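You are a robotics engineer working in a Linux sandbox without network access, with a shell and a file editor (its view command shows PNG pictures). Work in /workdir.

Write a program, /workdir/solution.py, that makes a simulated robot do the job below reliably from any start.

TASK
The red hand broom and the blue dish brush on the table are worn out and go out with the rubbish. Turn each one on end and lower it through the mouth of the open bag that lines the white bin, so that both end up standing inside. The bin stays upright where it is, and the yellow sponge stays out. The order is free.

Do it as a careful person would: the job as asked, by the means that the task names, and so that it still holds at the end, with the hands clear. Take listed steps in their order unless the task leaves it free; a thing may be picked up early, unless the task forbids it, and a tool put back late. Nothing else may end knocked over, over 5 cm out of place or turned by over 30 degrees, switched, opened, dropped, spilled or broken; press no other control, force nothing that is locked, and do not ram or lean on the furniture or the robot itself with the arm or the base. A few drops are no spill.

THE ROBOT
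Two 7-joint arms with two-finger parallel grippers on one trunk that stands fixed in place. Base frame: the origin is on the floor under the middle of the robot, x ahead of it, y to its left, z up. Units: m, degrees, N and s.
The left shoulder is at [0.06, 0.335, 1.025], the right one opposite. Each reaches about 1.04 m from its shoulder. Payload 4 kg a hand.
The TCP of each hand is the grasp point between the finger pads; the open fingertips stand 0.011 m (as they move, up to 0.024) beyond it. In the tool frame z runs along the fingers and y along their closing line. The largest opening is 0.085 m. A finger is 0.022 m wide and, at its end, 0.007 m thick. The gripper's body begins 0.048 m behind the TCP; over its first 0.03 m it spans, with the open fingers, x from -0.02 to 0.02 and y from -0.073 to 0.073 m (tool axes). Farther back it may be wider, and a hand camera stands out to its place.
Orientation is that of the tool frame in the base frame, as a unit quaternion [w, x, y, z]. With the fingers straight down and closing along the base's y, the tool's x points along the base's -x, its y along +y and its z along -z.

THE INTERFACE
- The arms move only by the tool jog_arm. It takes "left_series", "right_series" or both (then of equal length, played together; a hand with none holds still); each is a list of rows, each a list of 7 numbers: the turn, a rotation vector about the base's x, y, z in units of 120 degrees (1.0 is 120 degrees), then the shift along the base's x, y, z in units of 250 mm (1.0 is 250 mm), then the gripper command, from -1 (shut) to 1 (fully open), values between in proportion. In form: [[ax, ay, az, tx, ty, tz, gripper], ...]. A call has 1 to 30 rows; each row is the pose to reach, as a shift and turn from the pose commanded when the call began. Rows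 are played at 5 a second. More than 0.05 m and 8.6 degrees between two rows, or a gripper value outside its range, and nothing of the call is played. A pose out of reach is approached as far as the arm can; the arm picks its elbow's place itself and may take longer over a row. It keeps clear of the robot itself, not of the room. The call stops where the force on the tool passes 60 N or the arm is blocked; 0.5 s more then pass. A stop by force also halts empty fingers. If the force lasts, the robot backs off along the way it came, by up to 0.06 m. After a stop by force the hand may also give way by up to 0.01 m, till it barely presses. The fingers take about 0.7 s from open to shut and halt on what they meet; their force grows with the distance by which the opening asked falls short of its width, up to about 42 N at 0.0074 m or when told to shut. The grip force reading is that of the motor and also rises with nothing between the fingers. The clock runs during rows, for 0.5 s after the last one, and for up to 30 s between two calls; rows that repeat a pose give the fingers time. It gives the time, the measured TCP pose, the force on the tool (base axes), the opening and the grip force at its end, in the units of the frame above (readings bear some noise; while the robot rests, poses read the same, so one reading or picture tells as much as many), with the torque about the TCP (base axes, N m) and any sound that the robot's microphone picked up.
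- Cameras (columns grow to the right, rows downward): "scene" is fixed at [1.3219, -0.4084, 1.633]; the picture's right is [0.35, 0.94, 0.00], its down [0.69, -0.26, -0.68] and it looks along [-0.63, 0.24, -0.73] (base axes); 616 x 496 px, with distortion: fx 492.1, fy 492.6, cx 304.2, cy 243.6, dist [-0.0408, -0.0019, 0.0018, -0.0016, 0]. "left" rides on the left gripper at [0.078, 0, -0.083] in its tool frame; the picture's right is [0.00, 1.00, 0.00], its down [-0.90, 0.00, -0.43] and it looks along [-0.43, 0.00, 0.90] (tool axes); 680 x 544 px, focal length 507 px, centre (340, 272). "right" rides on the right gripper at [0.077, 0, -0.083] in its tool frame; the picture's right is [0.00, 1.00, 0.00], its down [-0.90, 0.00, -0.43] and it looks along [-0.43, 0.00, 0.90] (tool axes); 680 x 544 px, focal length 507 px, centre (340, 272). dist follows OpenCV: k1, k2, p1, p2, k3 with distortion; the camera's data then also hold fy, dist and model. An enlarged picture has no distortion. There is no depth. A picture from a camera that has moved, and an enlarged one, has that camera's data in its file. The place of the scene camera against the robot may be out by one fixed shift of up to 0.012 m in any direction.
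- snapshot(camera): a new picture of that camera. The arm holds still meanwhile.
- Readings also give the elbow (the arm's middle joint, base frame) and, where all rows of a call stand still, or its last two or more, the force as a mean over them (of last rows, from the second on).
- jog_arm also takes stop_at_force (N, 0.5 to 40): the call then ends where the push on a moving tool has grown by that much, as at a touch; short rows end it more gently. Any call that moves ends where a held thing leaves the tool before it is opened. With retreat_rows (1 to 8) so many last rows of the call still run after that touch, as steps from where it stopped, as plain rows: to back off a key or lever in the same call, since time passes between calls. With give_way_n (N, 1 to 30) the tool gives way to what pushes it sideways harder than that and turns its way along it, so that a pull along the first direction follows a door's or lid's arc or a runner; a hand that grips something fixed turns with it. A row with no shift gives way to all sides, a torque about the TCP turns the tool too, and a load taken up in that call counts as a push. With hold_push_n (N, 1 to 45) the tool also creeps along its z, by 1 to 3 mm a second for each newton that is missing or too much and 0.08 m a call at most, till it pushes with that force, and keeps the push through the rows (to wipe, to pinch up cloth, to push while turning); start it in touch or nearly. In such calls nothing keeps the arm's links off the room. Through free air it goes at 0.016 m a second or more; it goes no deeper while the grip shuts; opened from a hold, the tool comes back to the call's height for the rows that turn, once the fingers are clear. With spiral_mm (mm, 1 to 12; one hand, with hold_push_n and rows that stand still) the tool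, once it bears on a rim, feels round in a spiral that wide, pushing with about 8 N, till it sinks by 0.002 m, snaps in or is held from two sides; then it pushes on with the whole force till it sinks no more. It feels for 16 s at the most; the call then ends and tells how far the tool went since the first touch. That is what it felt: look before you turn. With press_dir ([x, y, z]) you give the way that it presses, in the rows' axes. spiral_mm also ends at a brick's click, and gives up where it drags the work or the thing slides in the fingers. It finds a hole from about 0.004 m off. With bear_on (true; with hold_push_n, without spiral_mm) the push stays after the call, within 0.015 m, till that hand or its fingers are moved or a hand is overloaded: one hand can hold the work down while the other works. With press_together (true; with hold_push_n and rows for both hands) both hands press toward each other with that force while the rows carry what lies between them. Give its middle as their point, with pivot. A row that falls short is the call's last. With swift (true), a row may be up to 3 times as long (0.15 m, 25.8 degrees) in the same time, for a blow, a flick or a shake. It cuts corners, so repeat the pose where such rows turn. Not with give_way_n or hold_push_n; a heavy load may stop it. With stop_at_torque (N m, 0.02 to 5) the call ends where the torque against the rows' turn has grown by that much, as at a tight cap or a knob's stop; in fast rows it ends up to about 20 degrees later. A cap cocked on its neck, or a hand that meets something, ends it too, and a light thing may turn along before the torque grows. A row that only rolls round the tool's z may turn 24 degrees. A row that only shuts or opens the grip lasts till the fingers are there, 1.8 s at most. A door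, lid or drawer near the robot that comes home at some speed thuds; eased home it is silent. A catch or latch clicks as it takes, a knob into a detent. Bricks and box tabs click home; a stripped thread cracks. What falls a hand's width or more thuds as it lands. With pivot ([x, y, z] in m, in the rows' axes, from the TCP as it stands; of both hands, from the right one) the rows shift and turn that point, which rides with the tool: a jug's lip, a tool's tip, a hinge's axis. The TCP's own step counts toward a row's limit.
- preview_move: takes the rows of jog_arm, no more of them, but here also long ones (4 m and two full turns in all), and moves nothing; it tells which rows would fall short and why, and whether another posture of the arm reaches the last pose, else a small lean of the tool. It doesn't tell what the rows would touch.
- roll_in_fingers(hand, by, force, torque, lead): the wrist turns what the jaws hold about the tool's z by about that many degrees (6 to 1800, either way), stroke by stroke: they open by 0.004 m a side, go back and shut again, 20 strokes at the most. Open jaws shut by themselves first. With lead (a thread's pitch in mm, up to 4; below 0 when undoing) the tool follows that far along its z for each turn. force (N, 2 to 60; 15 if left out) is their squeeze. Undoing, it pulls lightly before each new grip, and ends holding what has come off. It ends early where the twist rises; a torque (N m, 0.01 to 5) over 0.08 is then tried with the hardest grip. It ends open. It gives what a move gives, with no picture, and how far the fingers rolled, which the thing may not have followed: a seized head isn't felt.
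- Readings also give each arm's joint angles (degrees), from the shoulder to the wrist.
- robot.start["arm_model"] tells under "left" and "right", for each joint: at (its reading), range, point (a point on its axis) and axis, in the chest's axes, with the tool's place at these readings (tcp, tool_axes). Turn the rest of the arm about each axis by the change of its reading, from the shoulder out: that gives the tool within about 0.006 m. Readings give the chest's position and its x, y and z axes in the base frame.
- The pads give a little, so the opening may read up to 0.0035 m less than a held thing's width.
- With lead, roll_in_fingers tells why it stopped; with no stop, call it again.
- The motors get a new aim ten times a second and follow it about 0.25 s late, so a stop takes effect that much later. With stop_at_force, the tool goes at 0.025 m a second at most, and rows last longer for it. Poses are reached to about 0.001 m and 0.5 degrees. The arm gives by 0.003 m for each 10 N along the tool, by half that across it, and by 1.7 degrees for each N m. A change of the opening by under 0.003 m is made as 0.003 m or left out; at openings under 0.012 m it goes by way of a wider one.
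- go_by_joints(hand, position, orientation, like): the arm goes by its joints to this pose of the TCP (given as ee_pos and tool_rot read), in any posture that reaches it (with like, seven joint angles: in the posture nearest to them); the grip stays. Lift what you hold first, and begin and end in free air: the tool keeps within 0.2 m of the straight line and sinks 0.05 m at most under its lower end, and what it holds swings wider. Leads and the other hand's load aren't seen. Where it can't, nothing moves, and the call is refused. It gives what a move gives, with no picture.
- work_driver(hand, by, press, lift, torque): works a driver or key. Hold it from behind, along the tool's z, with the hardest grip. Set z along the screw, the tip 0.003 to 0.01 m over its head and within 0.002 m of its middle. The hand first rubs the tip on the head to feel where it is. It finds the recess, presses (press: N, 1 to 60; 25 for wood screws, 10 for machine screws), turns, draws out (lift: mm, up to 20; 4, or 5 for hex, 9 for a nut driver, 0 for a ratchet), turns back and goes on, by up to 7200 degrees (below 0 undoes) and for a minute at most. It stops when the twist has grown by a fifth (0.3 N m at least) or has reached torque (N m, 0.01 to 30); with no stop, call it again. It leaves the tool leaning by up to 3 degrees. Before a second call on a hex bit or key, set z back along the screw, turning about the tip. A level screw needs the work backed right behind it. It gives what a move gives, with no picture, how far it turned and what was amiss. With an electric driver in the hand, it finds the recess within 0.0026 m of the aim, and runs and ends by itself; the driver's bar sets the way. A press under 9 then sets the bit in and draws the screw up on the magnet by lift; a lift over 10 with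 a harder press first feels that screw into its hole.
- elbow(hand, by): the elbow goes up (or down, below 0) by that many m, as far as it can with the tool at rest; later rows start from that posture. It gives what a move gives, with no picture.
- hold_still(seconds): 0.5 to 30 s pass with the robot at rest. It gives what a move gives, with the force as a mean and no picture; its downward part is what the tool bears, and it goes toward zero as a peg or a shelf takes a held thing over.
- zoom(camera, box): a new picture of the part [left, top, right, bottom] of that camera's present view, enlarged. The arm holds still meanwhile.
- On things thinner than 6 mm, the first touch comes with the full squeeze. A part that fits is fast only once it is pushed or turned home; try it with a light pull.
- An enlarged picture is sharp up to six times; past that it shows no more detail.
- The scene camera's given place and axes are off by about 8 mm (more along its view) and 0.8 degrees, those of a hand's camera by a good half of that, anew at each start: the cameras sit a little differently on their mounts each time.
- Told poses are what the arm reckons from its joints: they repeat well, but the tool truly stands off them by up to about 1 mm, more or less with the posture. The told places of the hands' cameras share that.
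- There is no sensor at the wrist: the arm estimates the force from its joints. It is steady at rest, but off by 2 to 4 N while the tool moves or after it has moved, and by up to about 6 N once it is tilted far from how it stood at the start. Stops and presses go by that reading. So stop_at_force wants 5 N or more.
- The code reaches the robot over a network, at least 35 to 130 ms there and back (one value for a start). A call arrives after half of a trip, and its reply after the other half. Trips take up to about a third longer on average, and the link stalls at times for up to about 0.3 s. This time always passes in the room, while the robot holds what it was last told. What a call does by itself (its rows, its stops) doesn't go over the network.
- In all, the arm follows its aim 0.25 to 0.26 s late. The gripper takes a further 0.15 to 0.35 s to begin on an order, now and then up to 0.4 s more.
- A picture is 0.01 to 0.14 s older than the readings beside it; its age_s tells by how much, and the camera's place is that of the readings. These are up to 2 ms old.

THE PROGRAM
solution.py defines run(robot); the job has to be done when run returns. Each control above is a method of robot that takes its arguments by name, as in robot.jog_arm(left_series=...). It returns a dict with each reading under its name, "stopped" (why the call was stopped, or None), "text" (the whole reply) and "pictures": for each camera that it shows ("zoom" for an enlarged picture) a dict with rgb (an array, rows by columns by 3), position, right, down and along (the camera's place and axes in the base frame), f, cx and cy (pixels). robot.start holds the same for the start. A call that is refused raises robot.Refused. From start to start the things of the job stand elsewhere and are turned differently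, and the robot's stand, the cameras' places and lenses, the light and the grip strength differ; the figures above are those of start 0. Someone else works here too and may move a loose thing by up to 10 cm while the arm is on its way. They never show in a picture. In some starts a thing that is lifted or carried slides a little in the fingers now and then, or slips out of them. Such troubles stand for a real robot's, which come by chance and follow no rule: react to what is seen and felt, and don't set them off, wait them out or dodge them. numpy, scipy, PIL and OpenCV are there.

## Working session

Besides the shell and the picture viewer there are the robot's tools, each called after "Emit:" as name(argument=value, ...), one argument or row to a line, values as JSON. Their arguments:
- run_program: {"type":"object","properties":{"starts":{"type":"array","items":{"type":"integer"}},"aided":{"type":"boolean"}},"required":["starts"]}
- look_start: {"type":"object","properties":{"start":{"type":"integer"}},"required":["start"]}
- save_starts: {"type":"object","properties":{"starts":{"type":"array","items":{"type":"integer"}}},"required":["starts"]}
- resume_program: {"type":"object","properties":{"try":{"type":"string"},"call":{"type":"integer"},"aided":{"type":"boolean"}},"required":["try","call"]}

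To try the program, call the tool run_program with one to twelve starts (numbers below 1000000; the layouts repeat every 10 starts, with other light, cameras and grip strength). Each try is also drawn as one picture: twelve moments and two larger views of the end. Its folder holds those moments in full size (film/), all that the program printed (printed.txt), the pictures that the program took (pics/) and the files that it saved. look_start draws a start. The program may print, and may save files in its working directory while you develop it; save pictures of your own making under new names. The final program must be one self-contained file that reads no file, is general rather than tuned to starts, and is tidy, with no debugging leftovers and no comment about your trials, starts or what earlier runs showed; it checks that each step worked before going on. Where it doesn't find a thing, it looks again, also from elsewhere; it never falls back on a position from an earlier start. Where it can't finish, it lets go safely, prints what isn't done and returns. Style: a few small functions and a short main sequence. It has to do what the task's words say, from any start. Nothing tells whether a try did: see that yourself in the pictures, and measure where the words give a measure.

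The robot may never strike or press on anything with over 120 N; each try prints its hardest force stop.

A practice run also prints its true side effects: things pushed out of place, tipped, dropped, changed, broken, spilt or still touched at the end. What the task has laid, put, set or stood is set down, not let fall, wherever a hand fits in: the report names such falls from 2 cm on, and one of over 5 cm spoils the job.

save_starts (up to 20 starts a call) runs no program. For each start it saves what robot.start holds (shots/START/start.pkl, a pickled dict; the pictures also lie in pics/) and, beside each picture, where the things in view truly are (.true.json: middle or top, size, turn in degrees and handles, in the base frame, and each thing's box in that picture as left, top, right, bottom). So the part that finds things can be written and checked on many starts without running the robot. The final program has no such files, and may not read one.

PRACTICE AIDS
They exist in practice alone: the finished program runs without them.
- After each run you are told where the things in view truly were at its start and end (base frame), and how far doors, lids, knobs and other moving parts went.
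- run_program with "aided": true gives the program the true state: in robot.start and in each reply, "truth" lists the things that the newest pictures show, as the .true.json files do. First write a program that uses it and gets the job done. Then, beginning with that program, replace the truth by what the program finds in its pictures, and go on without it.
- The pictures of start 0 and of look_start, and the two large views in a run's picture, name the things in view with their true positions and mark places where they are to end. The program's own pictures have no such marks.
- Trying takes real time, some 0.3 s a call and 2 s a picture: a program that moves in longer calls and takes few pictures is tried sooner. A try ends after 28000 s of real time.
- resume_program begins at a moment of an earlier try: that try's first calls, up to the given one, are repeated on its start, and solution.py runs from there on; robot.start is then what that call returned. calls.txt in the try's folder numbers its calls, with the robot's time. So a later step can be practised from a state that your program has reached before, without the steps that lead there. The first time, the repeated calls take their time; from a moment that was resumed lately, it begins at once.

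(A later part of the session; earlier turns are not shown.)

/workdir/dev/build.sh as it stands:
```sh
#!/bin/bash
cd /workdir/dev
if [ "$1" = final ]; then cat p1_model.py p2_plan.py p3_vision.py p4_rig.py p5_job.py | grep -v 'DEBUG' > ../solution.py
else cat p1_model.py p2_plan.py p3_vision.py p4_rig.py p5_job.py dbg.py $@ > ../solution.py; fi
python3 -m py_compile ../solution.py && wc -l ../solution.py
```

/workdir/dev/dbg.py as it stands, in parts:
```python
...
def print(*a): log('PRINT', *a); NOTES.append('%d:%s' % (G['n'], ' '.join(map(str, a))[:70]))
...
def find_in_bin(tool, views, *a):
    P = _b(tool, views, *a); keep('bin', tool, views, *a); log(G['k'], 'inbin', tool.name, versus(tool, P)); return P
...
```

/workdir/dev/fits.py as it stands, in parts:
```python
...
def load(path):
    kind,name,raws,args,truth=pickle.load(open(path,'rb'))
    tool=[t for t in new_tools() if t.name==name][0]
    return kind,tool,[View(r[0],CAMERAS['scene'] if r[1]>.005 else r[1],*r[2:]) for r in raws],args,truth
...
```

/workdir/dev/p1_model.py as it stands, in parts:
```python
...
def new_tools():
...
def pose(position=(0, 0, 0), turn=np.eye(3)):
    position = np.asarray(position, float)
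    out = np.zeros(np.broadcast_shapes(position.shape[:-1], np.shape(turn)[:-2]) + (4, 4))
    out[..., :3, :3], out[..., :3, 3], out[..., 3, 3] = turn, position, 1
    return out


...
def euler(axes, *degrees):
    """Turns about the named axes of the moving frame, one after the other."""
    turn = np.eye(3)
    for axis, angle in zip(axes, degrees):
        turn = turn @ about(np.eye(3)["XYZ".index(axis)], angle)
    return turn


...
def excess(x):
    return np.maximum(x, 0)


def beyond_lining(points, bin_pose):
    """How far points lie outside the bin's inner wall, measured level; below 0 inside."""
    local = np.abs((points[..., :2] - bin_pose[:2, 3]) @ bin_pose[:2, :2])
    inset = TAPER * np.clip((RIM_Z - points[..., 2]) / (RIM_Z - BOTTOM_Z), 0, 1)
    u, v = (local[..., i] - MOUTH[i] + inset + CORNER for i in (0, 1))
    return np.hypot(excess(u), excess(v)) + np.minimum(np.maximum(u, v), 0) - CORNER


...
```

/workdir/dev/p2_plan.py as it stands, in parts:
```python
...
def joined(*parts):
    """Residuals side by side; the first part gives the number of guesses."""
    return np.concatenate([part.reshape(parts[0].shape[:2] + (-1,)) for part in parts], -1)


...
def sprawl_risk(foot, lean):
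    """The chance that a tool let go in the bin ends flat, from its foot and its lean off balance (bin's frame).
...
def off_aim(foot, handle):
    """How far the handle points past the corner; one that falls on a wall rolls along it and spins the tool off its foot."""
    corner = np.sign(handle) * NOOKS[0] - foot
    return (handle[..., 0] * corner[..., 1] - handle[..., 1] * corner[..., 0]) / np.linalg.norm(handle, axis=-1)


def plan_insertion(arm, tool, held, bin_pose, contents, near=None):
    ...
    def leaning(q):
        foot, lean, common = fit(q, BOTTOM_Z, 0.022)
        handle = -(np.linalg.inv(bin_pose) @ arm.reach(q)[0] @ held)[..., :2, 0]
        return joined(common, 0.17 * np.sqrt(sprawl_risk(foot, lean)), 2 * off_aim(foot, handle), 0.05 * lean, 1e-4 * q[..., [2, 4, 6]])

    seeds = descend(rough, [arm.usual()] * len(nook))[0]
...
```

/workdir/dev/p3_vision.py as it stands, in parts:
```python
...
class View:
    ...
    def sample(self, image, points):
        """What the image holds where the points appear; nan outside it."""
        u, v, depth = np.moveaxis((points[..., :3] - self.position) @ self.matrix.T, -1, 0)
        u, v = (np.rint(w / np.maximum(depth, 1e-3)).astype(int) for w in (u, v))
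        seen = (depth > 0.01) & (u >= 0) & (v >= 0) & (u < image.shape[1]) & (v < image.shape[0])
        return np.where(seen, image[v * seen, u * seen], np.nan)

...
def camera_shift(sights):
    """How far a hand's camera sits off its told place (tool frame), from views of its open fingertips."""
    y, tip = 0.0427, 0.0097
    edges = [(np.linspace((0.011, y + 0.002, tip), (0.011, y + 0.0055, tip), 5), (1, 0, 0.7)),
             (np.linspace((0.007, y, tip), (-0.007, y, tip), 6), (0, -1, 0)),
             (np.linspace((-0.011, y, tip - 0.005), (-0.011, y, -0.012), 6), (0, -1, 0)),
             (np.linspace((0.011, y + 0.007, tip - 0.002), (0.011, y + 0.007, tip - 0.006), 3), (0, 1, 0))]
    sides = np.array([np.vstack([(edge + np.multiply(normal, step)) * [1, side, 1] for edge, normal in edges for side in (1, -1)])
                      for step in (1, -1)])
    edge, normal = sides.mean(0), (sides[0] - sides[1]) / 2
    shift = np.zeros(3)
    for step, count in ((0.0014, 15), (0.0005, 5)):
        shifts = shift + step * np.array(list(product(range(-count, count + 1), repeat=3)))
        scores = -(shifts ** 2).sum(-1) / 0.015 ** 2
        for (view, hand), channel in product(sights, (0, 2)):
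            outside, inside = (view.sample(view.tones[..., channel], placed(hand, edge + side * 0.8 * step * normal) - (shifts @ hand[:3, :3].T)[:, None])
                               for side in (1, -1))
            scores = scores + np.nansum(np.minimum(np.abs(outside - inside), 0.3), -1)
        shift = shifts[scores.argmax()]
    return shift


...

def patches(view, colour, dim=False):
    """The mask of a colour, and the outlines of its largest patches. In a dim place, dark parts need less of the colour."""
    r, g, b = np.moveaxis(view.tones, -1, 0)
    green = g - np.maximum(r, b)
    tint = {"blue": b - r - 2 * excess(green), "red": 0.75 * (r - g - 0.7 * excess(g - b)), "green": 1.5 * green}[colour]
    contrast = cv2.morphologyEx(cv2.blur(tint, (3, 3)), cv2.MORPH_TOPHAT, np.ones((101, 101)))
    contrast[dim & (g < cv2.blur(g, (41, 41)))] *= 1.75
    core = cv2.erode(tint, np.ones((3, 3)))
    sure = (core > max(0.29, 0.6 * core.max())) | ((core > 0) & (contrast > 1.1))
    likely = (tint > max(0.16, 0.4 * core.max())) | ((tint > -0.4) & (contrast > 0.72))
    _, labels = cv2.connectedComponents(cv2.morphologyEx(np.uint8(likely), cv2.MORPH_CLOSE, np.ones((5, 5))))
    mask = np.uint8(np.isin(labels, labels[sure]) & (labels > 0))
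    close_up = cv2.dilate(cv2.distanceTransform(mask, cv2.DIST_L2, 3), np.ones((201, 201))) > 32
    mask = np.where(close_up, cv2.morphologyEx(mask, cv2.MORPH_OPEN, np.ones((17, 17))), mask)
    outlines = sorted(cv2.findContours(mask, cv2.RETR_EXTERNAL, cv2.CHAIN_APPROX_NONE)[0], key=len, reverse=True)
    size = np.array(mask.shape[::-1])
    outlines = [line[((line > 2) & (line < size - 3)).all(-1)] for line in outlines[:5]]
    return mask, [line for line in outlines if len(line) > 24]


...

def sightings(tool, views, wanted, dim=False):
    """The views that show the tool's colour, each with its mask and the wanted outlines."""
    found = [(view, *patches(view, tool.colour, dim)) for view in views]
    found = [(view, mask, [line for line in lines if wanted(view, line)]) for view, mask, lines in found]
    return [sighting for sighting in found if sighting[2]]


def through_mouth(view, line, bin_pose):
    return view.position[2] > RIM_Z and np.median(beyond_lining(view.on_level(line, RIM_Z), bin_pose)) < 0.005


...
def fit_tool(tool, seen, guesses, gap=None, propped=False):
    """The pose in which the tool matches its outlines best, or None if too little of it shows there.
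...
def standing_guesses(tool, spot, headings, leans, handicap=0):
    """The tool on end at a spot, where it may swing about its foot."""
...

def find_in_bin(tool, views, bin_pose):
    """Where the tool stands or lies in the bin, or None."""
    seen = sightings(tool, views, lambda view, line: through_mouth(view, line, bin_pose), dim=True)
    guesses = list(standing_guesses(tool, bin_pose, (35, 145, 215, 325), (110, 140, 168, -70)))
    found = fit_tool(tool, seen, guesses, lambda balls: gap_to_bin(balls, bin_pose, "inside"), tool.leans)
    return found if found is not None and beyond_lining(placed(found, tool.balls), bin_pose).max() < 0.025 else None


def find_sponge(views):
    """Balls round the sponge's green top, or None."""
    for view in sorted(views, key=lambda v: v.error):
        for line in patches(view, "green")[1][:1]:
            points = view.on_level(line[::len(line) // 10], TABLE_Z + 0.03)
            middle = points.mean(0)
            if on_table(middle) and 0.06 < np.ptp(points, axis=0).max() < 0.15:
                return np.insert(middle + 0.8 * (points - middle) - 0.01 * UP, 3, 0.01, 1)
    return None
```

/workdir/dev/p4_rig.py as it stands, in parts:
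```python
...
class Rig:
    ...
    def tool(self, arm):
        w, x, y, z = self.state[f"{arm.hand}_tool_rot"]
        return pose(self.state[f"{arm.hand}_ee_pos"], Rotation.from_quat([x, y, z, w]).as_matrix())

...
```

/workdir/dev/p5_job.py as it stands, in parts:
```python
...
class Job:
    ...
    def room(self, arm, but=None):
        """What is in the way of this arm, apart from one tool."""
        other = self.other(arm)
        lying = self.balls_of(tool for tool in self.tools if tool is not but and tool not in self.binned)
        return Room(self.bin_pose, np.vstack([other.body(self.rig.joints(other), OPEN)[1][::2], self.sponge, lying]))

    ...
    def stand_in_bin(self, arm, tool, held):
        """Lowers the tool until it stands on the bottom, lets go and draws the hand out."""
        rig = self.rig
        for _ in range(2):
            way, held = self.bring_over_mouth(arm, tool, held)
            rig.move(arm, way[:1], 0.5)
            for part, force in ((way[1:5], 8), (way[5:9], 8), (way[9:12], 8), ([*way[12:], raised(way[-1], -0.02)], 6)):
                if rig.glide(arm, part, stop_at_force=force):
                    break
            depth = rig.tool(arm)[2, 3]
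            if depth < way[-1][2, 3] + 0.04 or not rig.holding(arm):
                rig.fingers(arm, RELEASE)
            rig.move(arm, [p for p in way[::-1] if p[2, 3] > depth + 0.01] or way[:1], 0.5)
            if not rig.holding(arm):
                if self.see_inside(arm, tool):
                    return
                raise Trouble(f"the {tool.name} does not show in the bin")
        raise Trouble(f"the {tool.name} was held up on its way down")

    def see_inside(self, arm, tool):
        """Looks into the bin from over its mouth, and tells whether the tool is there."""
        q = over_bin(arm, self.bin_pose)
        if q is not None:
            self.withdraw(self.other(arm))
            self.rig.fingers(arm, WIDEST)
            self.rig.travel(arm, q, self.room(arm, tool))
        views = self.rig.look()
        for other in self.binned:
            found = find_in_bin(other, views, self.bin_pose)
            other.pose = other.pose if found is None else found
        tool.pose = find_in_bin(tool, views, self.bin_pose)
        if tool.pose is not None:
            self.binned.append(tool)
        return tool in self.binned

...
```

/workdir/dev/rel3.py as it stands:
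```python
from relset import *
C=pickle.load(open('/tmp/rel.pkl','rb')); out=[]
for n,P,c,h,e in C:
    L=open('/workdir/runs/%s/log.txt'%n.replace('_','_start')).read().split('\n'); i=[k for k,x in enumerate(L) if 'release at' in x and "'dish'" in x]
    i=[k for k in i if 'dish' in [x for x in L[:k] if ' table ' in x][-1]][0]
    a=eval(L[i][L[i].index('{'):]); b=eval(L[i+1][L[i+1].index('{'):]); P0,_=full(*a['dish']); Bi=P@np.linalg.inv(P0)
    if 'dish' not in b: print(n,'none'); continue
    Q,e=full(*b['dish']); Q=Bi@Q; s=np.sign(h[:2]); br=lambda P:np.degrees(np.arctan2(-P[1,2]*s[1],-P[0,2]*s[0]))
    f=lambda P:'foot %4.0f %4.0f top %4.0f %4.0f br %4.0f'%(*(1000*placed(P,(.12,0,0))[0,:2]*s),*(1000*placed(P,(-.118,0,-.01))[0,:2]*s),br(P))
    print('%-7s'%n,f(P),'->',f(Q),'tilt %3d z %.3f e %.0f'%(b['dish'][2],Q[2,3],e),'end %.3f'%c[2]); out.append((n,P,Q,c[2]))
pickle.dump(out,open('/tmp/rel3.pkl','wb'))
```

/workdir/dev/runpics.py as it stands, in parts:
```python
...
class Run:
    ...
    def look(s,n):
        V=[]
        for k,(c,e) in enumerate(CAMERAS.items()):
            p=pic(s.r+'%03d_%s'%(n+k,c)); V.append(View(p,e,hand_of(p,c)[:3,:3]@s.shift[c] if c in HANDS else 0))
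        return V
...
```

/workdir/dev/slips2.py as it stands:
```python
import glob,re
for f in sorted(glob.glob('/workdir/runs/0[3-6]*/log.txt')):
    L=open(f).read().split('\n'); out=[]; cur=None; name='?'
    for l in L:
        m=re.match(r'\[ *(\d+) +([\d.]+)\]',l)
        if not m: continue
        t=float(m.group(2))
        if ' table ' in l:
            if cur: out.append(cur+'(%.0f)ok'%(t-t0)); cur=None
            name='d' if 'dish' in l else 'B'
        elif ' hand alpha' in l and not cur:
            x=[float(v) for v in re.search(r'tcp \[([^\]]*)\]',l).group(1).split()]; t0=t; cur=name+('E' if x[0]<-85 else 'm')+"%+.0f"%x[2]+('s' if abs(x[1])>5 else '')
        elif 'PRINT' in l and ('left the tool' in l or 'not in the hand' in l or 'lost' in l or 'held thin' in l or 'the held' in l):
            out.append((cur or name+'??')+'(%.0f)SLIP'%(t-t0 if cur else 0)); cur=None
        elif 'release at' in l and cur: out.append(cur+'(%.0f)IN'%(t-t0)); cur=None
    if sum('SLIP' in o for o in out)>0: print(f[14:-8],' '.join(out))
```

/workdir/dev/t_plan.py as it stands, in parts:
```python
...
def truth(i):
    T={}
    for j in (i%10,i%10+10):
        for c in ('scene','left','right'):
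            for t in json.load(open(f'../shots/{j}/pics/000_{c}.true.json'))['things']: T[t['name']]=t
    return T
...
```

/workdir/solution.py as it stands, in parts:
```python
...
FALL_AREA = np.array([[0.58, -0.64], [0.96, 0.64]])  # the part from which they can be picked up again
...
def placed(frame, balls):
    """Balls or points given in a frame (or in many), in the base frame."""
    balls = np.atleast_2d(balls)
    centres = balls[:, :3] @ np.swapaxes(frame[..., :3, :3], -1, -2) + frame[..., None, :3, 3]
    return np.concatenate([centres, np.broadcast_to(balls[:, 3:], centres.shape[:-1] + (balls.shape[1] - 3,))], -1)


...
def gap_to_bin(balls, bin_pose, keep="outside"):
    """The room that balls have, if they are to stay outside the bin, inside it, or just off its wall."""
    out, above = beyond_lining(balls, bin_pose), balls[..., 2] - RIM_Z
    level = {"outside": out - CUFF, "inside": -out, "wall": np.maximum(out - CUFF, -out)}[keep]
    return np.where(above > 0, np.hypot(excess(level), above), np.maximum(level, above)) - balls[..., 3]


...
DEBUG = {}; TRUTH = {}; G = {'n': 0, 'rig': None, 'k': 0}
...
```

```bash
cd /workdir/dev; export OMP_NUM_THREADS=1 OPENBLAS_NUM_THREADS=1; python3 relset.py >/dev/null; python3 rel3.py | tail -10; python3 slips2.py | grep 063; for s in 71 75 62 79; do echo == $s; grep -B4 -A3 -m1 "PRINT" ../runs/063_start$s/log.txt | cut -c1-250 | grep -v insertion; done
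```

```text
063_60  foot   34   -1 top   90   45 br   23 -> foot   25    3 top  110   79 br   -8 tilt  73 z 0.871 e 1 end 0.871
063_62  foot   29   -1 top   80   43 br   40 -> foot   28   -1 top  111   72 br   23 tilt  66 z 0.873 e 1 end 0.873
063_64  foot   31   -1 top   85   48 br   29 -> foot   31    2 top  109   76 br   32 tilt  66 z 0.873 e 1 end 0.873
063_7   foot   16   12 top   72   52 br   22 -> foot   17   15 top  111   75 br   22 tilt  65 z 0.873 e 1 end 0.873
063_71  foot   24   -1 top   80   45 br   16 -> foot   26    2 top  112   72 br   19 tilt  66 z 0.873 e 1 end 0.873
063_73  foot   35   -0 top   87   51 br   46 -> foot   29    8 top  111   78 br   -8 tilt  74 z 0.872 e 1 end 0.872
063_75  foot   30   -2 top   81   50 br   36 -> foot   30   -1 top  111   73 br   26 tilt  66 z 0.873 e 1 end 0.873
063_76  foot   31   -2 top   86   46 br   32 -> foot   26    3 top  110   78 br   -4 tilt  72 z 0.871 e 2 end 0.871
063_78  foot   49  -11 top   88   31 br  147 -> foot   54  -55 top  109   76 br  -84 tilt 126 z 0.854 e 1 end 0.854
063_79  foot   35    9 top   88   51 br   28 -> foot   36   10 top  110   74 br   37 tilt  68 z 0.875 e 0 end 0.875
063_start62 d??(0)SLIP dm+11(22)ok dE+6(40)IN
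063_start78 d??(0)SLIP dm+11(10)SLIP dm+11(11)SLIP dm+11(18)ok dE+6(10)SLIP dm+11(20)ok dE+6(16)SLIP dm-8s(25)ok dm-7s(19)ok dE-21s(11)SLIP dm-7s(11)SLIP dE-21s(2)SLIP dE-21s(16)SLIP dm-6s(22)ok dm-7s(20)ok dE-21s(54)IN
063_start79 d??(0)SLIP dE+6(44)IN
== 71
[ 20  37.0] bin 3 [ 0.822 -0.003 88.815] clarity 11 err [-3. -3.] -1.2
[ 20  37.0] 3 table dish brush [ 0.769 -0.417  0.77 ] yaw   -2 tilt   1 lean 90 cost 4 cov 1.00 marg 14.4 | err [-3  2  0] true yaw -2 tilt 0
[ 22  41.3] stopped: jog_arm stopped in row 2 (right hand): the force on the tool changed by as much as was asked; the  [([0.6731, -0.4143, 0.7924], [0.5, 2.5, 4.1])]
[ 23  42.9] PRINT the right arm stopped: stopped in row 2 (right hand): the force on the tool changed by as much as was asked; the commanded pose now lies on the row's line, as far along as the tool got
[ 30  53.2] bin 3 [ 0.822 -0.004 89.015] clarity 19 err [-3. -4.] -1.0
[ 30  53.2] 4 table dish brush [ 0.714 -0.445  0.77 ] yaw   -3 tilt   0 lean 90 cost 3 cov 1.00 marg 5.4 | err [ 2 -1  0] true yaw -4 tilt 4
[ 30  53.2] 5 table hand broom [0.713 0.4   0.789] yaw   18 tilt   0 lean 90 cost 3 cov 1.00 marg 11.4 | err [-2  2  0] true yaw 18 tilt 0
== 75
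[ 15  25.3] relaying 76 ('right', array([ 0.671, -0.438,  0.781]), array([ 0.731, -0.359,  0.781]))
[ 22  40.3] bin 3 [  0.734  -0.069 172.449] clarity 9 err [ 2. -0.] -0.6
[ 22  40.3] 3 table dish brush [ 0.671 -0.457  0.77 ] yaw  100 tilt   1 lean 90 cost 4 cov 1.00 marg 15.8 | err [1 2 0] true yaw 100 tilt 0
[ 24  44.3] stopped: jog_arm stopped in row 2 (right hand): the force on the tool changed by as much as was asked; the  [([0.6683, -0.442, 0.8018], [0.4, -0.4, 2.0])]
[ 25  45.9] PRINT the right arm stopped: stopped in row 2 (right hand): the force on the tool changed by as much as was asked; the commanded pose now lies on the row's line, as far along as the tool got
[ 32  55.9] bin 3 [  0.729  -0.068 173.174] clarity 22 err [-3.  1.] 0.2
[ 32  55.9] 4 table dish brush [ 0.654 -0.546  0.77 ] yaw  104 tilt   0 lean 90 cost 4 cov 1.00 marg 7.4 | err [3 6 0] true yaw 104 tilt 0
[ 32  55.9] 5 table hand broom [0.757 0.552 0.789] yaw  -88 tilt   0 lean 90 cost 10 cov 1.00 marg 11.5 | err [0 6 0] true yaw -88 tilt 0
== 62
[ 15  27.3] relaying 256 ('right', array([ 0.738, -0.145,  0.781]), array([ 0.698, -0.224,  0.781]))
[ 21  41.3] bin 3 [ 0.817  0.073 -4.712] clarity 15 err [ 5. -6.] 0.3
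[ 21  41.3] 3 table dish brush [ 0.75  -0.147  0.77 ] yaw  177 tilt   2 lean 90 cost 7 cov 1.00 marg 19.1 | err [0 0 0] true yaw 178 tilt 0
[ 26  52.0] PRINT the dish brush is not in the hand
[ 32  60.3] bin 3 [ 0.817  0.075 -4.274] clarity 19 err [ 5. -4.] 0.7
[ 32  60.3] 4 table dish brush [ 0.783 -0.209  0.77 ] yaw -178 tilt   0 lean 90 cost 5 cov 1.00 marg 12.0 | err [4 0 0] true yaw -177 tilt 0
[ 32  60.3] 5 table hand broom [0.674 0.43  0.789] yaw -107 tilt   0 lean 90 cost 29 cov 1.00 marg 16.8 | err [ 4 -1  0] true yaw -107 tilt 0
== 79
[ 20  42.9] bin 3 [  0.664  -0.08  172.271] clarity 7 err [ 1. -1.] -3.7
[ 20  42.9] 3 table dish brush [ 0.634 -0.409  0.77 ] yaw   31 tilt   0 lean 90 cost 4 cov 1.00 marg 18.4 | err [ 0 -1  0] true yaw 31 tilt 0
[ 25  53.1] PRINT the dish brush is not in the hand
[ 32  63.3] bin 3 [ 0.664 -0.081 -4.914] clarity 18 err [ 1. -2.] -0.9
[ 32  63.3] 4 table dish brush [ 0.644 -0.308  0.77 ] yaw   35 tilt   0 lean 90 cost 3 cov 1.00 marg 10.3 | err [3 3 0] true yaw 35 tilt 0
[ 32  63.3] 5 table hand broom [0.769 0.186 0.789] yaw  115 tilt   0 lean 90 cost 4 cov 1.00 marg 17.0 | err [-1  1  0] true yaw 116 tilt 0
```

```bash
cd /workdir/dev; python3 - <<'E'
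s=open('p2_plan.py').read()
s=s.replace('''    """How far the handle points past the corner; one that falls on a wall rolls along it and spins the tool off its foot."""
''','''    """How far the handle points past the corner that it leans to.

    A handle that falls on a wall rolls along it, which spins the tool off its foot."""
''')
s=s.replace('''        return joined(common, 0.17 * np.sqrt(sprawl_risk(foot, lean)), 2 * off_aim(foot, handle), 0.05 * lean, 1e-4 * q[..., [2, 4, 6]])''','''        return joined(common, 0.17 * np.sqrt(sprawl_risk(foot, lean)), 2 * off_aim(foot, handle), 0.05 * lean,
                      1e-4 * q[..., [2, 4, 6]])''')
open('p2_plan.py','w').write(s)
s=open('p3_vision.py').read()
s=s.replace('''            outside, inside = (view.sample(view.tones[..., channel], placed(hand, edge + side * 0.8 * step * normal) - (shifts @ hand[:3, :3].T)[:, None])
''','''            offsets = (shifts @ hand[:3, :3].T)[:, None]
            outside, inside = (view.sample(view.tones[..., channel], placed(hand, edge + side * 0.8 * step * normal) - offsets)
''')
open('p3_vision.py','w').write(s)
E
./build.sh final; cd ..; grep -n "DEBUG\|environ\|pickle\|open(" solution.py; awk 'length>133' solution.py; cp solution.py dev/final_064.py; diff <(cat dev/final_060.py) solution.py
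```

```text
1203 ../solution.py
    x, y, heading = np.transpose(list(product(np.arange(low[0], 0.82, 0.03), np.arange(low[1], high[1], 0.04), range(-180, 180, 15))))
    good = free_grasps(arm, ends, room, 0) & (drawn[..., 0].min(-1) > FALL_AREA[0, 0]) & (gap_to_bin(drawn, room.bin_pose).min(-1) > 0)
    hidden = np.array([behind_bristles(tool, tool.plastic, placed(np.linalg.inv(frames), eye) - tool.plastic[:, :3]) for eye in eyes])
23c23
< NOOKS = CORNERS * (0.11, 0.075)                    # where a handle rests in a corner of the bin
---
> NOOKS = CORNERS * (0.107, 0.079)                   # where a handle rests in a corner of the bin
422a423,430
> def off_aim(foot, handle):
>     """How far the handle points past the corner that it leans to.
> 
>     A handle that falls on a wall rolls along it, which spins the tool off its foot."""
>     corner = np.sign(handle) * NOOKS[0] - foot
>     return (handle[..., 0] * corner[..., 1] - handle[..., 1] * corner[..., 0]) / np.linalg.norm(handle, axis=-1)
> 
> 
429c437
<     nook, facing = np.repeat(NOOKS, 5, 0), euler("Z", 4 * [-80, -40, 0, 40, 80])[:, :, 0]
---
>     nook, facing = np.repeat(NOOKS, 5, 0), euler("ZY", 4 * [-80, -40, 0, 40, 80], 50)[:, :, 0]
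438c446
<         return joined(foot - (BOTTOM_Z + 0.13) * UP, 0.1 * (axis - UP), 0.04 * (frame[..., :3, 2] - facing),
---
>         return joined(foot - (BOTTOM_Z + 0.13) * UP, 0.05 * (axis - UP), 0.1 * (frame[..., :3, 2] - facing),
456c464,466
<         return joined(common, 0.17 * np.sqrt(sprawl_risk(foot, lean)), 0.05 * lean, 1e-4 * q[..., [2, 4, 6]])
---
>         handle = -(np.linalg.inv(bin_pose) @ arm.reach(q)[0] @ held)[..., :2, 0]
>         return joined(common, 0.17 * np.sqrt(sprawl_risk(foot, lean)), 2 * off_aim(foot, handle), 0.05 * lean,
>                       1e-4 * q[..., [2, 4, 6]])
596c606,607
<             outside, inside = (view.sample(view.tones[..., channel], placed(hand, edge + side * 0.8 * step * normal) - (shifts @ hand[:3, :3].T)[:, None])
---
>             offsets = (shifts @ hand[:3, :3].T)[:, None]
>             outside, inside = (view.sample(view.tones[..., channel], placed(hand, edge + side * 0.8 * step * normal) - offsets)
912c923
< STEPS = 24      # the most looks and carries spent on a tool in one go
---
> STEPS = 30      # the most looks and carries spent on a tool in one go
1119c1130
<         able = [arm for arm, cost in costs.items() if cost < max(0.06, 1.3 * min(costs.values()))]
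---
>         able = [arm for arm, cost in costs.items() if cost < max(0.08, 1.3 * min(costs.values()))]
```

Emit:
run_program(
  starts=[80,81,82,83,84],
)

```text
start 80: the program ran to its end; ended at 503 s after 264 calls; force stops 0; side effects: none; picture: runs/064_start80/film.png
truly, at the start (base frame, m): hand brush middle [0.679, 0.07, 0.789], turned 58.0 degrees; dish brush middle [0.7, -0.542, 0.77], turned -34.0 degrees; rubbish bin middle [0.75, -0.261, 0.93], turned 88.0 degrees
truly, at the end (base frame, m): hand brush middle [0.791, -0.214, 0.894], turned -122.0 degrees; dish brush middle [0.783, -0.331, 0.874], turned 131.0 degrees
the dish brush is not in the hand
the dish brush does not show in the bin
the dish brush was not found
the dish brush is out of sight
the dish brush was not found
Not done: the dish brush is not in the bin.

start 81: the program ran to its end; ended at 260 s after 124 calls; force stops 0; side effects: none; picture: runs/064_start81/film.png
truly, at the start (base frame, m): hand brush middle [0.715, 0.399, 0.789], turned 18.0 degrees; dish brush middle [0.772, -0.419, 0.77], turned -2.0 degrees; rubbish bin middle [0.825, 0.0, 0.93], turned 90.0 degrees
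truly, at the end (base frame, m): hand brush middle [0.85, -0.069, 0.894], turned 116.0 degrees; rubbish bin top [0.825, 0.0, 0.754], turned 90.0 degrees; dish brush middle [0.858, 0.062, 0.871], turned -133.0 degrees
the right arm stopped: stopped in row 2 (right hand): the force on the tool changed by as much as was asked; the commanded pose now lies on the row's line, as far along as the tool got

start 82: the program ran to its end; ended at 298 s after 151 calls; force stops 0; side effects: none; picture: runs/064_start82/film.png
truly, at the start (base frame, m): hand brush middle [0.67, 0.431, 0.789], turned -107.0 degrees; dish brush middle [0.75, -0.147, 0.77], turned 178.0 degrees; rubbish bin middle [0.812, 0.079, 0.93], turned -5.0 degrees
truly, at the end (base frame, m): hand brush middle [0.807, 0.049, 0.894], turned 132.0 degrees; rubbish bin top [0.812, 0.079, 0.754], turned -5.0 degrees; dish brush middle [0.862, 0.113, 0.876], turned -124.0 degrees
the right arm stopped: stopped in row 2 (right hand): the force on the tool changed by as much as was asked; the commanded pose now lies on the row's line, as far along as the tool got

start 83: the program ran to its end; ended at 211 s after 102 calls; force stops 0; side effects: none; picture: runs/064_start83/film.png
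truly, at the start (base frame, m): hand brush middle [0.741, 0.443, 0.789], turned -30.0 degrees; dish brush middle [0.731, -0.364, 0.77], turned -5.0 degrees; rubbish bin middle [0.715, 0.143, 0.93], turned -180.0 degrees
truly, at the end (base frame, m): hand brush middle [0.711, 0.099, 0.894], turned 139.0 degrees; rubbish bin top [0.715, 0.143, 0.754], turned -180.0 degrees; dish brush middle [0.782, 0.178, 0.873], turned -136.0 degrees

start 84: the program ran to its end; ended at 430 s after 234 calls; force stops 0; side effects: none; picture: runs/064_start84/film.png
truly, at the start (base frame, m): hand brush middle [0.686, 0.455, 0.789], turned 116.0 degrees; dish brush middle [0.702, -0.308, 0.77], turned -14.0 degrees; rubbish bin middle [0.655, -0.001, 0.93], turned 115.0 degrees; sponge middle [0.875, -0.25, 0.766], turned 90.0 degrees
truly, at the end (base frame, m): hand brush middle [0.641, 0.049, 0.894], turned -4.0 degrees; dish brush middle [0.73, -0.061, 0.865], turned 165.0 degrees
the dish brush is not in the hand
the left arm stopped: stopped in row 12 (left hand): the held thing left the tool; the commanded pose is now the measured one
```

```bash
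cd /workdir; grep -v snapshot runs/064_start80/calls.txt | sed -n '20,75p' | tr '\n' ';'; echo; ls runs/064_start80/pics | grep png | tr '\n' ' ' | cut -c1-1500; cat dev/mm.py; cat dev/t_rec.py | head -20
```

```text
31 68.0 s jog_arm;32 72.5 s jog_arm;33 75.8 s jog_arm;34 77.5 s go_by_joints;38 80.0 s jog_arm;39 82.3 s jog_arm;40 84.3 s jog_arm;44 86.5 s jog_arm;48 94.4 s jog_arm;49 96.4 s jog_arm;53 98.8 s jog_arm;54 101.0 s jog_arm;55 103.1 s jog_arm;56 104.9 s jog_arm;60 111.7 s jog_arm;61 114.7 s jog_arm;65 117.5 s jog_arm;66 119.7 s jog_arm;67 122.0 s jog_arm;71 124.4 s jog_arm;75 135.1 s jog_arm;76 139.7 s jog_arm;77 143.1 s jog_arm;78 145.1 s jog_arm;82 147.5 s jog_arm;83 153.4 s jog_arm;84 160.3 s jog_arm;85 164.7 s jog_arm;86 168.1 s jog_arm;87 169.7 s jog_arm;88 174.4 s jog_arm;89 176.6 s jog_arm;90 180.2 s jog_arm;91 182.2 s jog_arm;92 184.1 s jog_arm;93 187.1 s jog_arm;94 188.9 s jog_arm;95 190.7 s go_by_joints;99 194.1 s jog_arm;100 195.9 s jog_arm;104 201.8 s jog_arm;105 203.7 s jog_arm;109 207.2 s jog_arm;110 209.0 s jog_arm;111 212.2 s jog_arm;112 214.0 s jog_arm;116 224.2 s jog_arm;117 226.0 s jog_arm;118 228.9 s jog_arm;119 230.7 s jog_arm;123 234.1 s jog_arm;124 235.9 s jog_arm;125 238.8 s jog_arm;126 240.7 s jog_arm;130 261.5 s jog_arm;131 263.5 s jog_arm;
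000_left.png 000_right.png 000_scene.png 007_left.png 014_right.png 015_left.png 016_right.png 017_scene.png 023_left.png 024_right.png 025_scene.png 037_left.png 038_right.png 039_scene.png 046_left.png 047_right.png 048_scene.png 053_left.png 054_right.png 055_scene.png 057_left.png 058_right.png 059_scene.png 063_left.png 064_right.png 065_scene.png 071_left.png 072_right.png 073_scene.png 077_left.png 078_right.png 079_scene.png 084_left.png 085_right.png 086_scene.png 088_left.png 089_right.png 090_scene.png 097_left.png 098_right.png 099_scene.png 118_left.png 119_right.png 120_scene.png 123_left.png 124_right.png 125_scene.png 128_left.png 129_right.png 130_scene.png 135_left.png 136_right.png 137_scene.png 143_left.png 144_right.png 145_scene.png 150_left.png 151_right.png 152_scene.png 158_left.png 159_right.png 160_scene.png 163_left.png 164_right.png 165_scene.png 169_left.png 170_right.png 171_scene.png 175_left.png 176_right.png 177_scene.png 179_left.png 180_right.png 181_scene.png 187_left.png 188_right.png 189_scene.png 206_left.png 207_right.png 208_scene.png 211_left.png 212_right.png 213_scene.png 216_left.png 217_right.png 218_scene.png 224_left.png 225_right.png 226_scene.png 231_left.png 232_right.png 233_scene.png 238_left.png 239_right.png 240_scene.png 248_left.png 249_right.png 250_scene.png 254_left.png 255_right.png 256_scene.png 260_left.png 261_right.png 262_scene.png 267_left.png 268_right.png 269_scene.png 274_left.png 275_right.png 276_scene.p
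import sys, numpy as np
from PIL import Image
d=sys.argv[1]; fs=sys.argv[2:]
W,H=680,544
n=len(fs); cols=3; rows=(n+2)//3
m=Image.new('RGB',(cols*W,rows*H))
for i,f in enumerate(fs):
    a=np.asarray(Image.open(f'{d}/pics/{f}.png').convert('RGB'))/255.; a=a**0.6
    m.paste(Image.fromarray((a*255).astype('uint8')),((i%3)*W,(i//3)*H))
m.resize((m.width*3//4,m.height*3//4)).save('/tmp/m.png')
from t_route import *
import types
exec(open('p4_rig.py').read()); exec(open('p5_job.py').read())
st=look(3)[0]; job=Job(types.SimpleNamespace(start=st))
for a in job.rig.arms: job.rig.state[a.hand+'_joint angles']=lookout(a)
job.takers=lambda tool:[a for a in sorted(job.rig.arms,key=lambda a:a.side*(job.bin_pose[1,3]-tool.pose[1,3])) if not(job.i==0 and a.side>0)]
def solve(c):
    i,k,P=c; x,y,yaw=LAY[i][0]; job.i=i; job.bin_pose=B=pose([x,y,0],euler('Z',yaw)); job.sponge=sponge(i); job.tools=new_tools(); tool=job.tools[k]; o=outcome(P,B,tool)
    if o not in('ok','lean','far'): return
    tool.pose=P; t=time.time(); near=(beyond_lining(placed(P,tool.balls),B)).min()
    for n in range(4):
        try: plan=job.next_step(tool)
        except DeadEnd: n=-1-n; break
        drag=plan.func.__name__=='drag'; plan=plan.args[1:]
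        if drag: tool.pose=plan[3]@tool.pose; continue
        if len(plan)==3: break
        tool.pose=plan[3]@hold_of(tool,plan[1])
    return o,n,time.time()-t,'L%d %s %s %s yaw %.0f tilt %.0f slope %.0f near %.3f'%(i,tool.name[:4],o,P[:3,3],place_of(P)[2],np.degrees(np.arccos(P[2,2])),np.degrees(np.arcsin(P[2,0])),near)
if __name__=='__main__':
    L=pickle.load(open('/tmp/landings.pkl','rb')); L=[c for j,c in enumerate(L) if j%int(sys.argv[1])==0]
```

```bash
cd /workdir; python3 dev/mm.py runs/064_start80 118_left 119_right 120_scene 123_left 124_right 129_right; ls runs/064_start80/pics | grep png | tail -9 | tr '\n' ' '
```

```text
274_left.png 275_right.png 276_scene.png 281_left.png 282_right.png 283_scene.png 288_left.png 289_right.png 290_scene.png 
```

View /tmp/m.png

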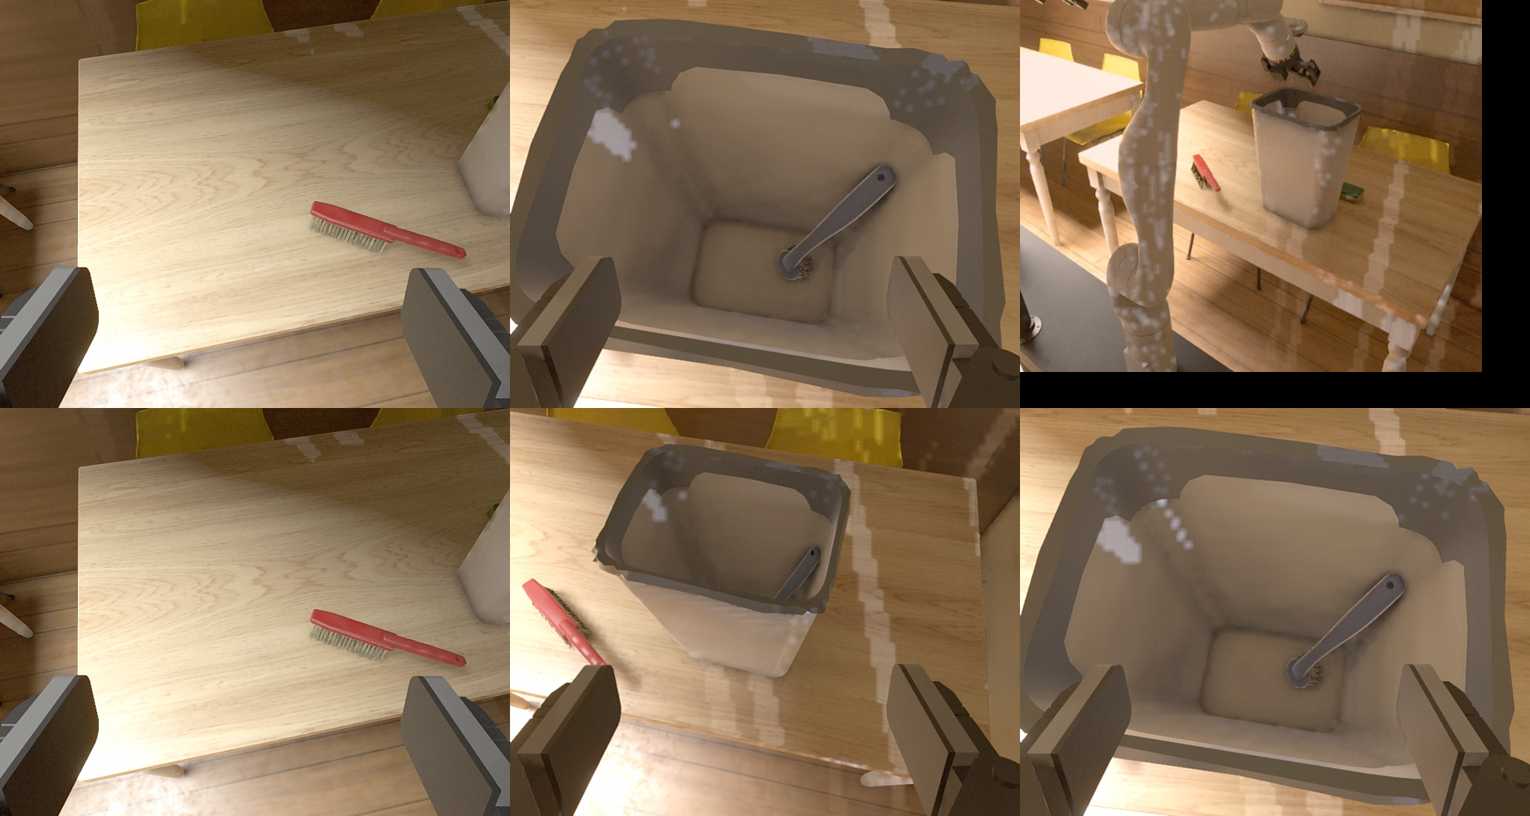

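```bash
cd /workdir/dev; export OMP_NUM_THREADS=1 OPENBLAS_NUM_THREADS=1; cat > t_80.py <<'E'
from runpics import *
r=Run('064_start80'); d=new_tools()[0]; B=pose([.75,-.261,0],euler('Z',88))
for n in (118,128):
    V=r.look(n); v=V[1]; rr,g,b=np.moveaxis(v.tones,-1,0); green=g-np.maximum(rr,b); tint=b-rr-2*excess(green)
    con=cv2.morphologyEx(cv2.blur(tint,(3,3)),cv2.MORPH_TOPHAT,np.ones((101,101))); dark=g-cv2.blur(g,(41,41))
    P=[(470,270),(440,300),(410,325),(378,352),(135,175),(350,250)] if n==118 else [(480,260),(450,285),(410,320),(370,350),(135,175),(350,250)]
    for x,y in P: print(n,(x,y),'tint %.2f con %.2f dark %.2f'%(tint[y,x],con[y,x],dark[y,x]))
    m,lines=patches(v,'blue',True); print('core max',cv2.erode(tint,np.ones((3,3))).max(),[ (len(l),l.mean(0).round()) for l in lines]); P=find_in_bin(d,V,B); print(P is not None and P[:3,3])
E
python3 t_80.py; cat t_inb3.py | head -30; ls ../runs/*/fit_*_bin.pkl | wc -l
```

```text
118 (470, 270) tint -0.19 con 0.49 dark 0.02
118 (440, 300) tint -0.22 con 0.45 dark -0.09
118 (410, 325) tint -0.30 con 0.39 dark 0.39
118 (378, 352) tint -0.22 con 0.52 dark -0.06
118 (135, 175) tint -0.11 con 0.54 dark 0.10
118 (350, 250) tint -0.64 con 0.03 dark 0.03
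core max -0.008548737 []
False
128 (480, 260) tint -0.16 con 0.50 dark 0.02
128 (450, 285) tint -0.18 con 0.48 dark -0.02
128 (410, 320) tint -0.20 con 0.45 dark -0.03
128 (370, 350) tint -0.15 con 0.56 dark 0.03
128 (135, 175) tint -0.11 con 0.53 dark 0.12
128 (350, 250) tint -0.62 con 0.04 dark 0.03
core max 0.0013160706 []
False
from t_inbin import *
B0,B8=pose([.747,-.259,0],euler('Z',88)),pose([.793,.034,0],euler('Z',3)); ims=[]; VV=[]
for name,n,B in (('044_start60',110,B0),('044_start68',238,B8)): VV.append((Run(name).look(n),B))
for p in ('029_start0/fit_07','028_start1/fit_46','029_start8/fit_31','039_start27/fit_29'):
    tool,V,B,t=load('/workdir/runs/'+p+'_bin.pkl'); VV.append((V,B))
for V,B in VV:
    v=min(V,key=lambda v:np.linalg.norm(v.position[:2]-B[:2,3])); r,g,b=np.moveaxis(v.tones,-1,0); tint=b-r-2*excess(g-np.maximum(r,b)); con=cv2.morphologyEx(cv2.blur(tint,(3,3)),cv2.MORPH_TOPHAT,np.ones((101,101)))
    im=np.uint8(255*(np.clip(np.exp(v.tones)-3,0,255)/255)**.6)
    for th,c in ((.3,(255,255,0)),(.45,(0,255,0)),(.72,(255,0,0))):
        for l in cv2.findContours(np.uint8(con>th),cv2.RETR_LIST,cv2.CHAIN_APPROX_NONE)[0]: im[l[:,0,1],l[:,0,0]]=c
    ims.append(cv2.resize(im,None,fx=.75,fy=.75,interpolation=cv2.INTER_AREA)); print(cv2.erode(tint,np.ones((3,3))).max())
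tile(ims,3)
294
```

```bash
cd /workdir/dev; export OMP_NUM_THREADS=1 OPENBLAS_NUM_THREADS=1; cp p3_vision.py /tmp/p3_064.py; python3 - <<'E'
s=open('p3_vision.py').read()
old=s[s.index("    contrast[dim & (g <"):s.index("    _, labels = cv2.connectedComponents")]
new='''    core = cv2.erode(tint, np.ones((3, 3)))
    sure = (core > max(0.29, 0.6 * core.max())) | ((core > 0) & (contrast > 1.1))
    likely = (tint > max(0.16, 0.4 * core.max())) | ((tint > -0.4) & (contrast > 0.72))
    if dim:
        faint = np.uint8((contrast > 0.4) & (tint > -0.4) & (g < cv2.blur(g, (81, 81))))
        sure, likely = sure | (cv2.erode(faint, np.ones((9, 9))) > 0), likely | (faint > 0)
'''
open('p3_vision.py','w').write(s.replace(old,new))
E
python3 t_80.py | grep -v "^1[12]8"; cat > t_inb4.py <<'E'
from fits import *
from multiprocessing import Pool
if os.environ.get('V'): exec(open(os.environ['V']).read())
def one(p):
    try: kind,tool,views,args,truth=load(p)
    except Exception: return None
    if kind=='bin':
        if not truth: return None
        inside=beyond_lining(np.array(truth['centre']),args[0])<0; P=find_in_bin(tool,views,args[0])
    else:
        if not truth or tool.name!='dish brush' or not args or np.shape(args[0])!=(4,4): return None
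        inside=False; P=find_in_bin(tool,views,args[0])
    return p[14:-4],tool.name[:4],inside,None if P is None else 1000*np.linalg.norm(P[:3,3]-truth['centre'])
if __name__=='__main__':
    F=sorted(glob.glob('/workdir/runs/0[2-6]*/fit_*_bin.pkl'))[::int(sys.argv[1])]+sorted(glob.glob('/workdir/runs/0[3-6]*/fit_0[13]_table.pkl'))
    R=[r for r in Pool(2).map(one,F) if r]
    for t in('dish','hand'):
        pos=[r for r in R if r[2] and r[1]==t]; e=np.array([r[3] for r in pos if r[3] is not None]); print(t,len(pos),'missed',[r[0] for r in pos if r[3] is None],'err',np.percentile(e,(50,75,90,100)).round(),(e>25).sum())
    neg=[r for r in R if not r[2]]; print('neg',len(neg),'false',[r[0] for r in neg if r[3] is not None])
E
time timeout 280 python3 t_inb4.py 1; time V=/tmp/p3_064.py timeout 280 python3 t_inb4.py 1
```

```text
core max -0.008548737 [(273, array([453., 278.])), (177, array([457.,  66.])), (113, array([375., 349.])), (77, array([ 66., 356.]))]
[ 0.782 -0.326  0.872]
core max 0.0013160706 [(386, array([430., 299.])), (48, array([ 71., 358.]))]
[ 0.782 -0.326  0.873]
dish 135 missed [] err [ 8. 14. 20. 91.] 6
hand 64 missed [] err [ 9. 21. 32. 39.] 13
neg 155 false ['023_start13/fit_13_bin', '023_start13/fit_16_bin', '023_start13/fit_40_bin', '023_start13/fit_46_bin', '023_start13/fit_52_bin', '023_start13/fit_61_bin', '037_start1/fit_01_table', '037_start1/fit_03_table', '037_start13/fit_01_table', '039_start1/fit_01_table', '039_start1/fit_03_table', '039_start27/fit_03_table', '042_start1/fit_01_table', '042_start1/fit_03_table', '043_start1/fit_01_table', '043_start1/fit_03_table', '045_start60/fit_01_table', '056_start60/fit_01_table', '056_start68/fit_01_table', '056_start68/fit_03_table', '057_start60/fit_01_table', '057_start69/fit_01_table', '058_start27/fit_03_table',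 '061_start73/fit_01_table', '061_start73/fit_03_table', '061_start75/fit_01_table', '061_start75/fit_03_table', '062_start71/fit_01_table', '062_start71/fit_03_table', '062_start73/fit_01_table', '062_start73/fit_03_table', '062_start75/fit_01_table', '062_start75/fit_03_table', '063_start60/fit_01_table', '063_start71/fit_01_table', '063_start71/fit_03_table', '063_start73/fit_01_table', '063_start73/fit_03_table', '063_start75/fit_01_table', '063_start75/fit_03_table']
dish 135 missed [] err [ 7. 12. 17. 92.] 2
hand 64 missed [] err [11. 24. 33. 41.] 16
neg 155 false ['057_start60/fit_01_table', '061_start73/fit_01_table', '062_start71/fit_01_table', '062_start71/fit_03_table', '062_start73/fit_01_table', '063_start71/fit_01_table', '063_start71/fit_03_table', '063_start73/fit_01_table', '063_start78/fit_03_table']
real	1m34.522s
user	2m39.929s
sys	0m20.306s

real	1m8.005s
user	1m56.359s
sys	0m12.736s
```

```bash
cd /workdir/dev; export OMP_NUM_THREADS=1 OPENBLAS_NUM_THREADS=1; cp /tmp/p3_064.py p3_vision.py; python3 - <<'E'
def sub(s,a,b):
    assert s.count(a)==1,(a,s.count(a)); return s.replace(a,b)
s=open('p3_vision.py').read()
s=sub(s,'''def patches(view, colour, dim=False):
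    """The mask of a colour, and the outlines of its largest patches. In a dim place, dark parts need less of the colour."""''','''def patches(view, colour, dim=False, faint=False):
    """The mask of a colour, and the outlines of its largest patches.

    In a dim place, dark parts need less of the colour; with `faint`, a broad dark part needs only a trace of it."""''')
s=sub(s,'''    contrast[dim & (g <''','''    trace = np.uint8(faint & (contrast > 0.4) & (tint > -0.4) & (g < cv2.blur(g, (81, 81))))
    contrast[dim & (g <''')
s=sub(s,"((core > 0) & (contrast > 1.1))\n","((core > 0) & (contrast > 1.1)) | (cv2.erode(trace, np.ones((9, 9))) > 0)\n")
s=sub(s,"((tint > -0.4) & (contrast > 0.72))\n","((tint > -0.4) & (contrast > 0.72)) | (trace > 0)\n")
s=sub(s,"def sightings(tool, views, wanted, dim=False):","def sightings(tool, views, wanted, **light):")
s=sub(s,"patches(view, tool.colour, dim))","patches(view, tool.colour, **light))")
s=sub(s,s[s.index("def find_in_bin("):s.index("def find_sponge")],'''def find_in_bin(tool, views, bin_pose, expected=False):
    """Where the tool stands or lies in the bin, or None. If it is expected there, a trace of its colour will do."""
    guesses = list(standing_guesses(tool, bin_pose, (35, 145, 215, 325), (110, 140, 168, -70)))
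    for faint in (False, True) if expected else (False,):
        seen = sightings(tool, views, lambda view, line: through_mouth(view, line, bin_pose), dim=True, faint=faint)
        found = fit_tool(tool, seen, guesses, lambda balls: gap_to_bin(balls, bin_pose, "inside"), tool.leans)
        if found is not None and beyond_lining(placed(found, tool.balls), bin_pose).max() < 0.025:
            return found
    return None


''')
open('p3_vision.py','w').write(s)
s=open('p5_job.py').read()
s=sub(s,"                if self.see_inside(arm, tool):","                if self.see_inside(arm, tool, expected=True):")
s=sub(s,"def see_inside(self, arm, tool):","def see_inside(self, arm, tool, expected=False):")
s=sub(s,"tool.pose = find_in_bin(tool, views, self.bin_pose)","tool.pose = find_in_bin(tool, views, self.bin_pose, expected)")
open('p5_job.py','w').write(s)
s=open('p2_plan.py').read()
s=sub(s,'''    x, y, heading = np.transpose(list(product(np.arange(low[0], 0.82, 0.03), np.arange(low[1], high[1], 0.04), range(-180, 180, 15))))
''','''    grid = product(np.arange(low[0], 0.82, 0.03), np.arange(low[1], high[1], 0.04), range(-180, 180, 15))
    x, y, heading = np.transpose(list(grid))
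''')
s=sub(s,''' & (drawn[..., 0].min(-1) > FALL_AREA[0, 0]) & (gap_to_bin(drawn, room.bin_pose).min(-1) > 0)
''',''' & (drawn[..., 0].min(-1) > FALL_AREA[0, 0])
    good &= gap_to_bin(drawn, room.bin_pose).min(-1) > 0
''')
open('p2_plan.py','w').write(s)
E
sed -i 's/P=find_in_bin(d,V,B)/P=find_in_bin(d,V,B,True); print(find_in_bin(d,V,B))/' t_80.py; python3 t_80.py | grep -v "^1[12]8"; timeout 200 python3 t_inb4.py 4 | cut -c1-400; ./build.sh final; cd ..; grep -c "DEBUG\|environ\|pickle\|open(" solution.py; cp solution.py dev/final_065.py
```

```text
core max -0.008548737 []
None
[ 0.782 -0.326  0.872]
core max 0.0013160706 []
None
[ 0.782 -0.326  0.873]
dish 30 missed [] err [ 7.  9. 14. 23.] 0
hand 13 missed [] err [12. 29. 32. 36.] 4
neg 125 false ['057_start60/fit_01_table', '061_start73/fit_01_table', '062_start71/fit_01_table', '062_start71/fit_03_table', '062_start73/fit_01_table', '063_start71/fit_01_table', '063_start71/fit_03_table', '063_start73/fit_01_table', '063_start78/fit_03_table']
1211 ../solution.py
0
```

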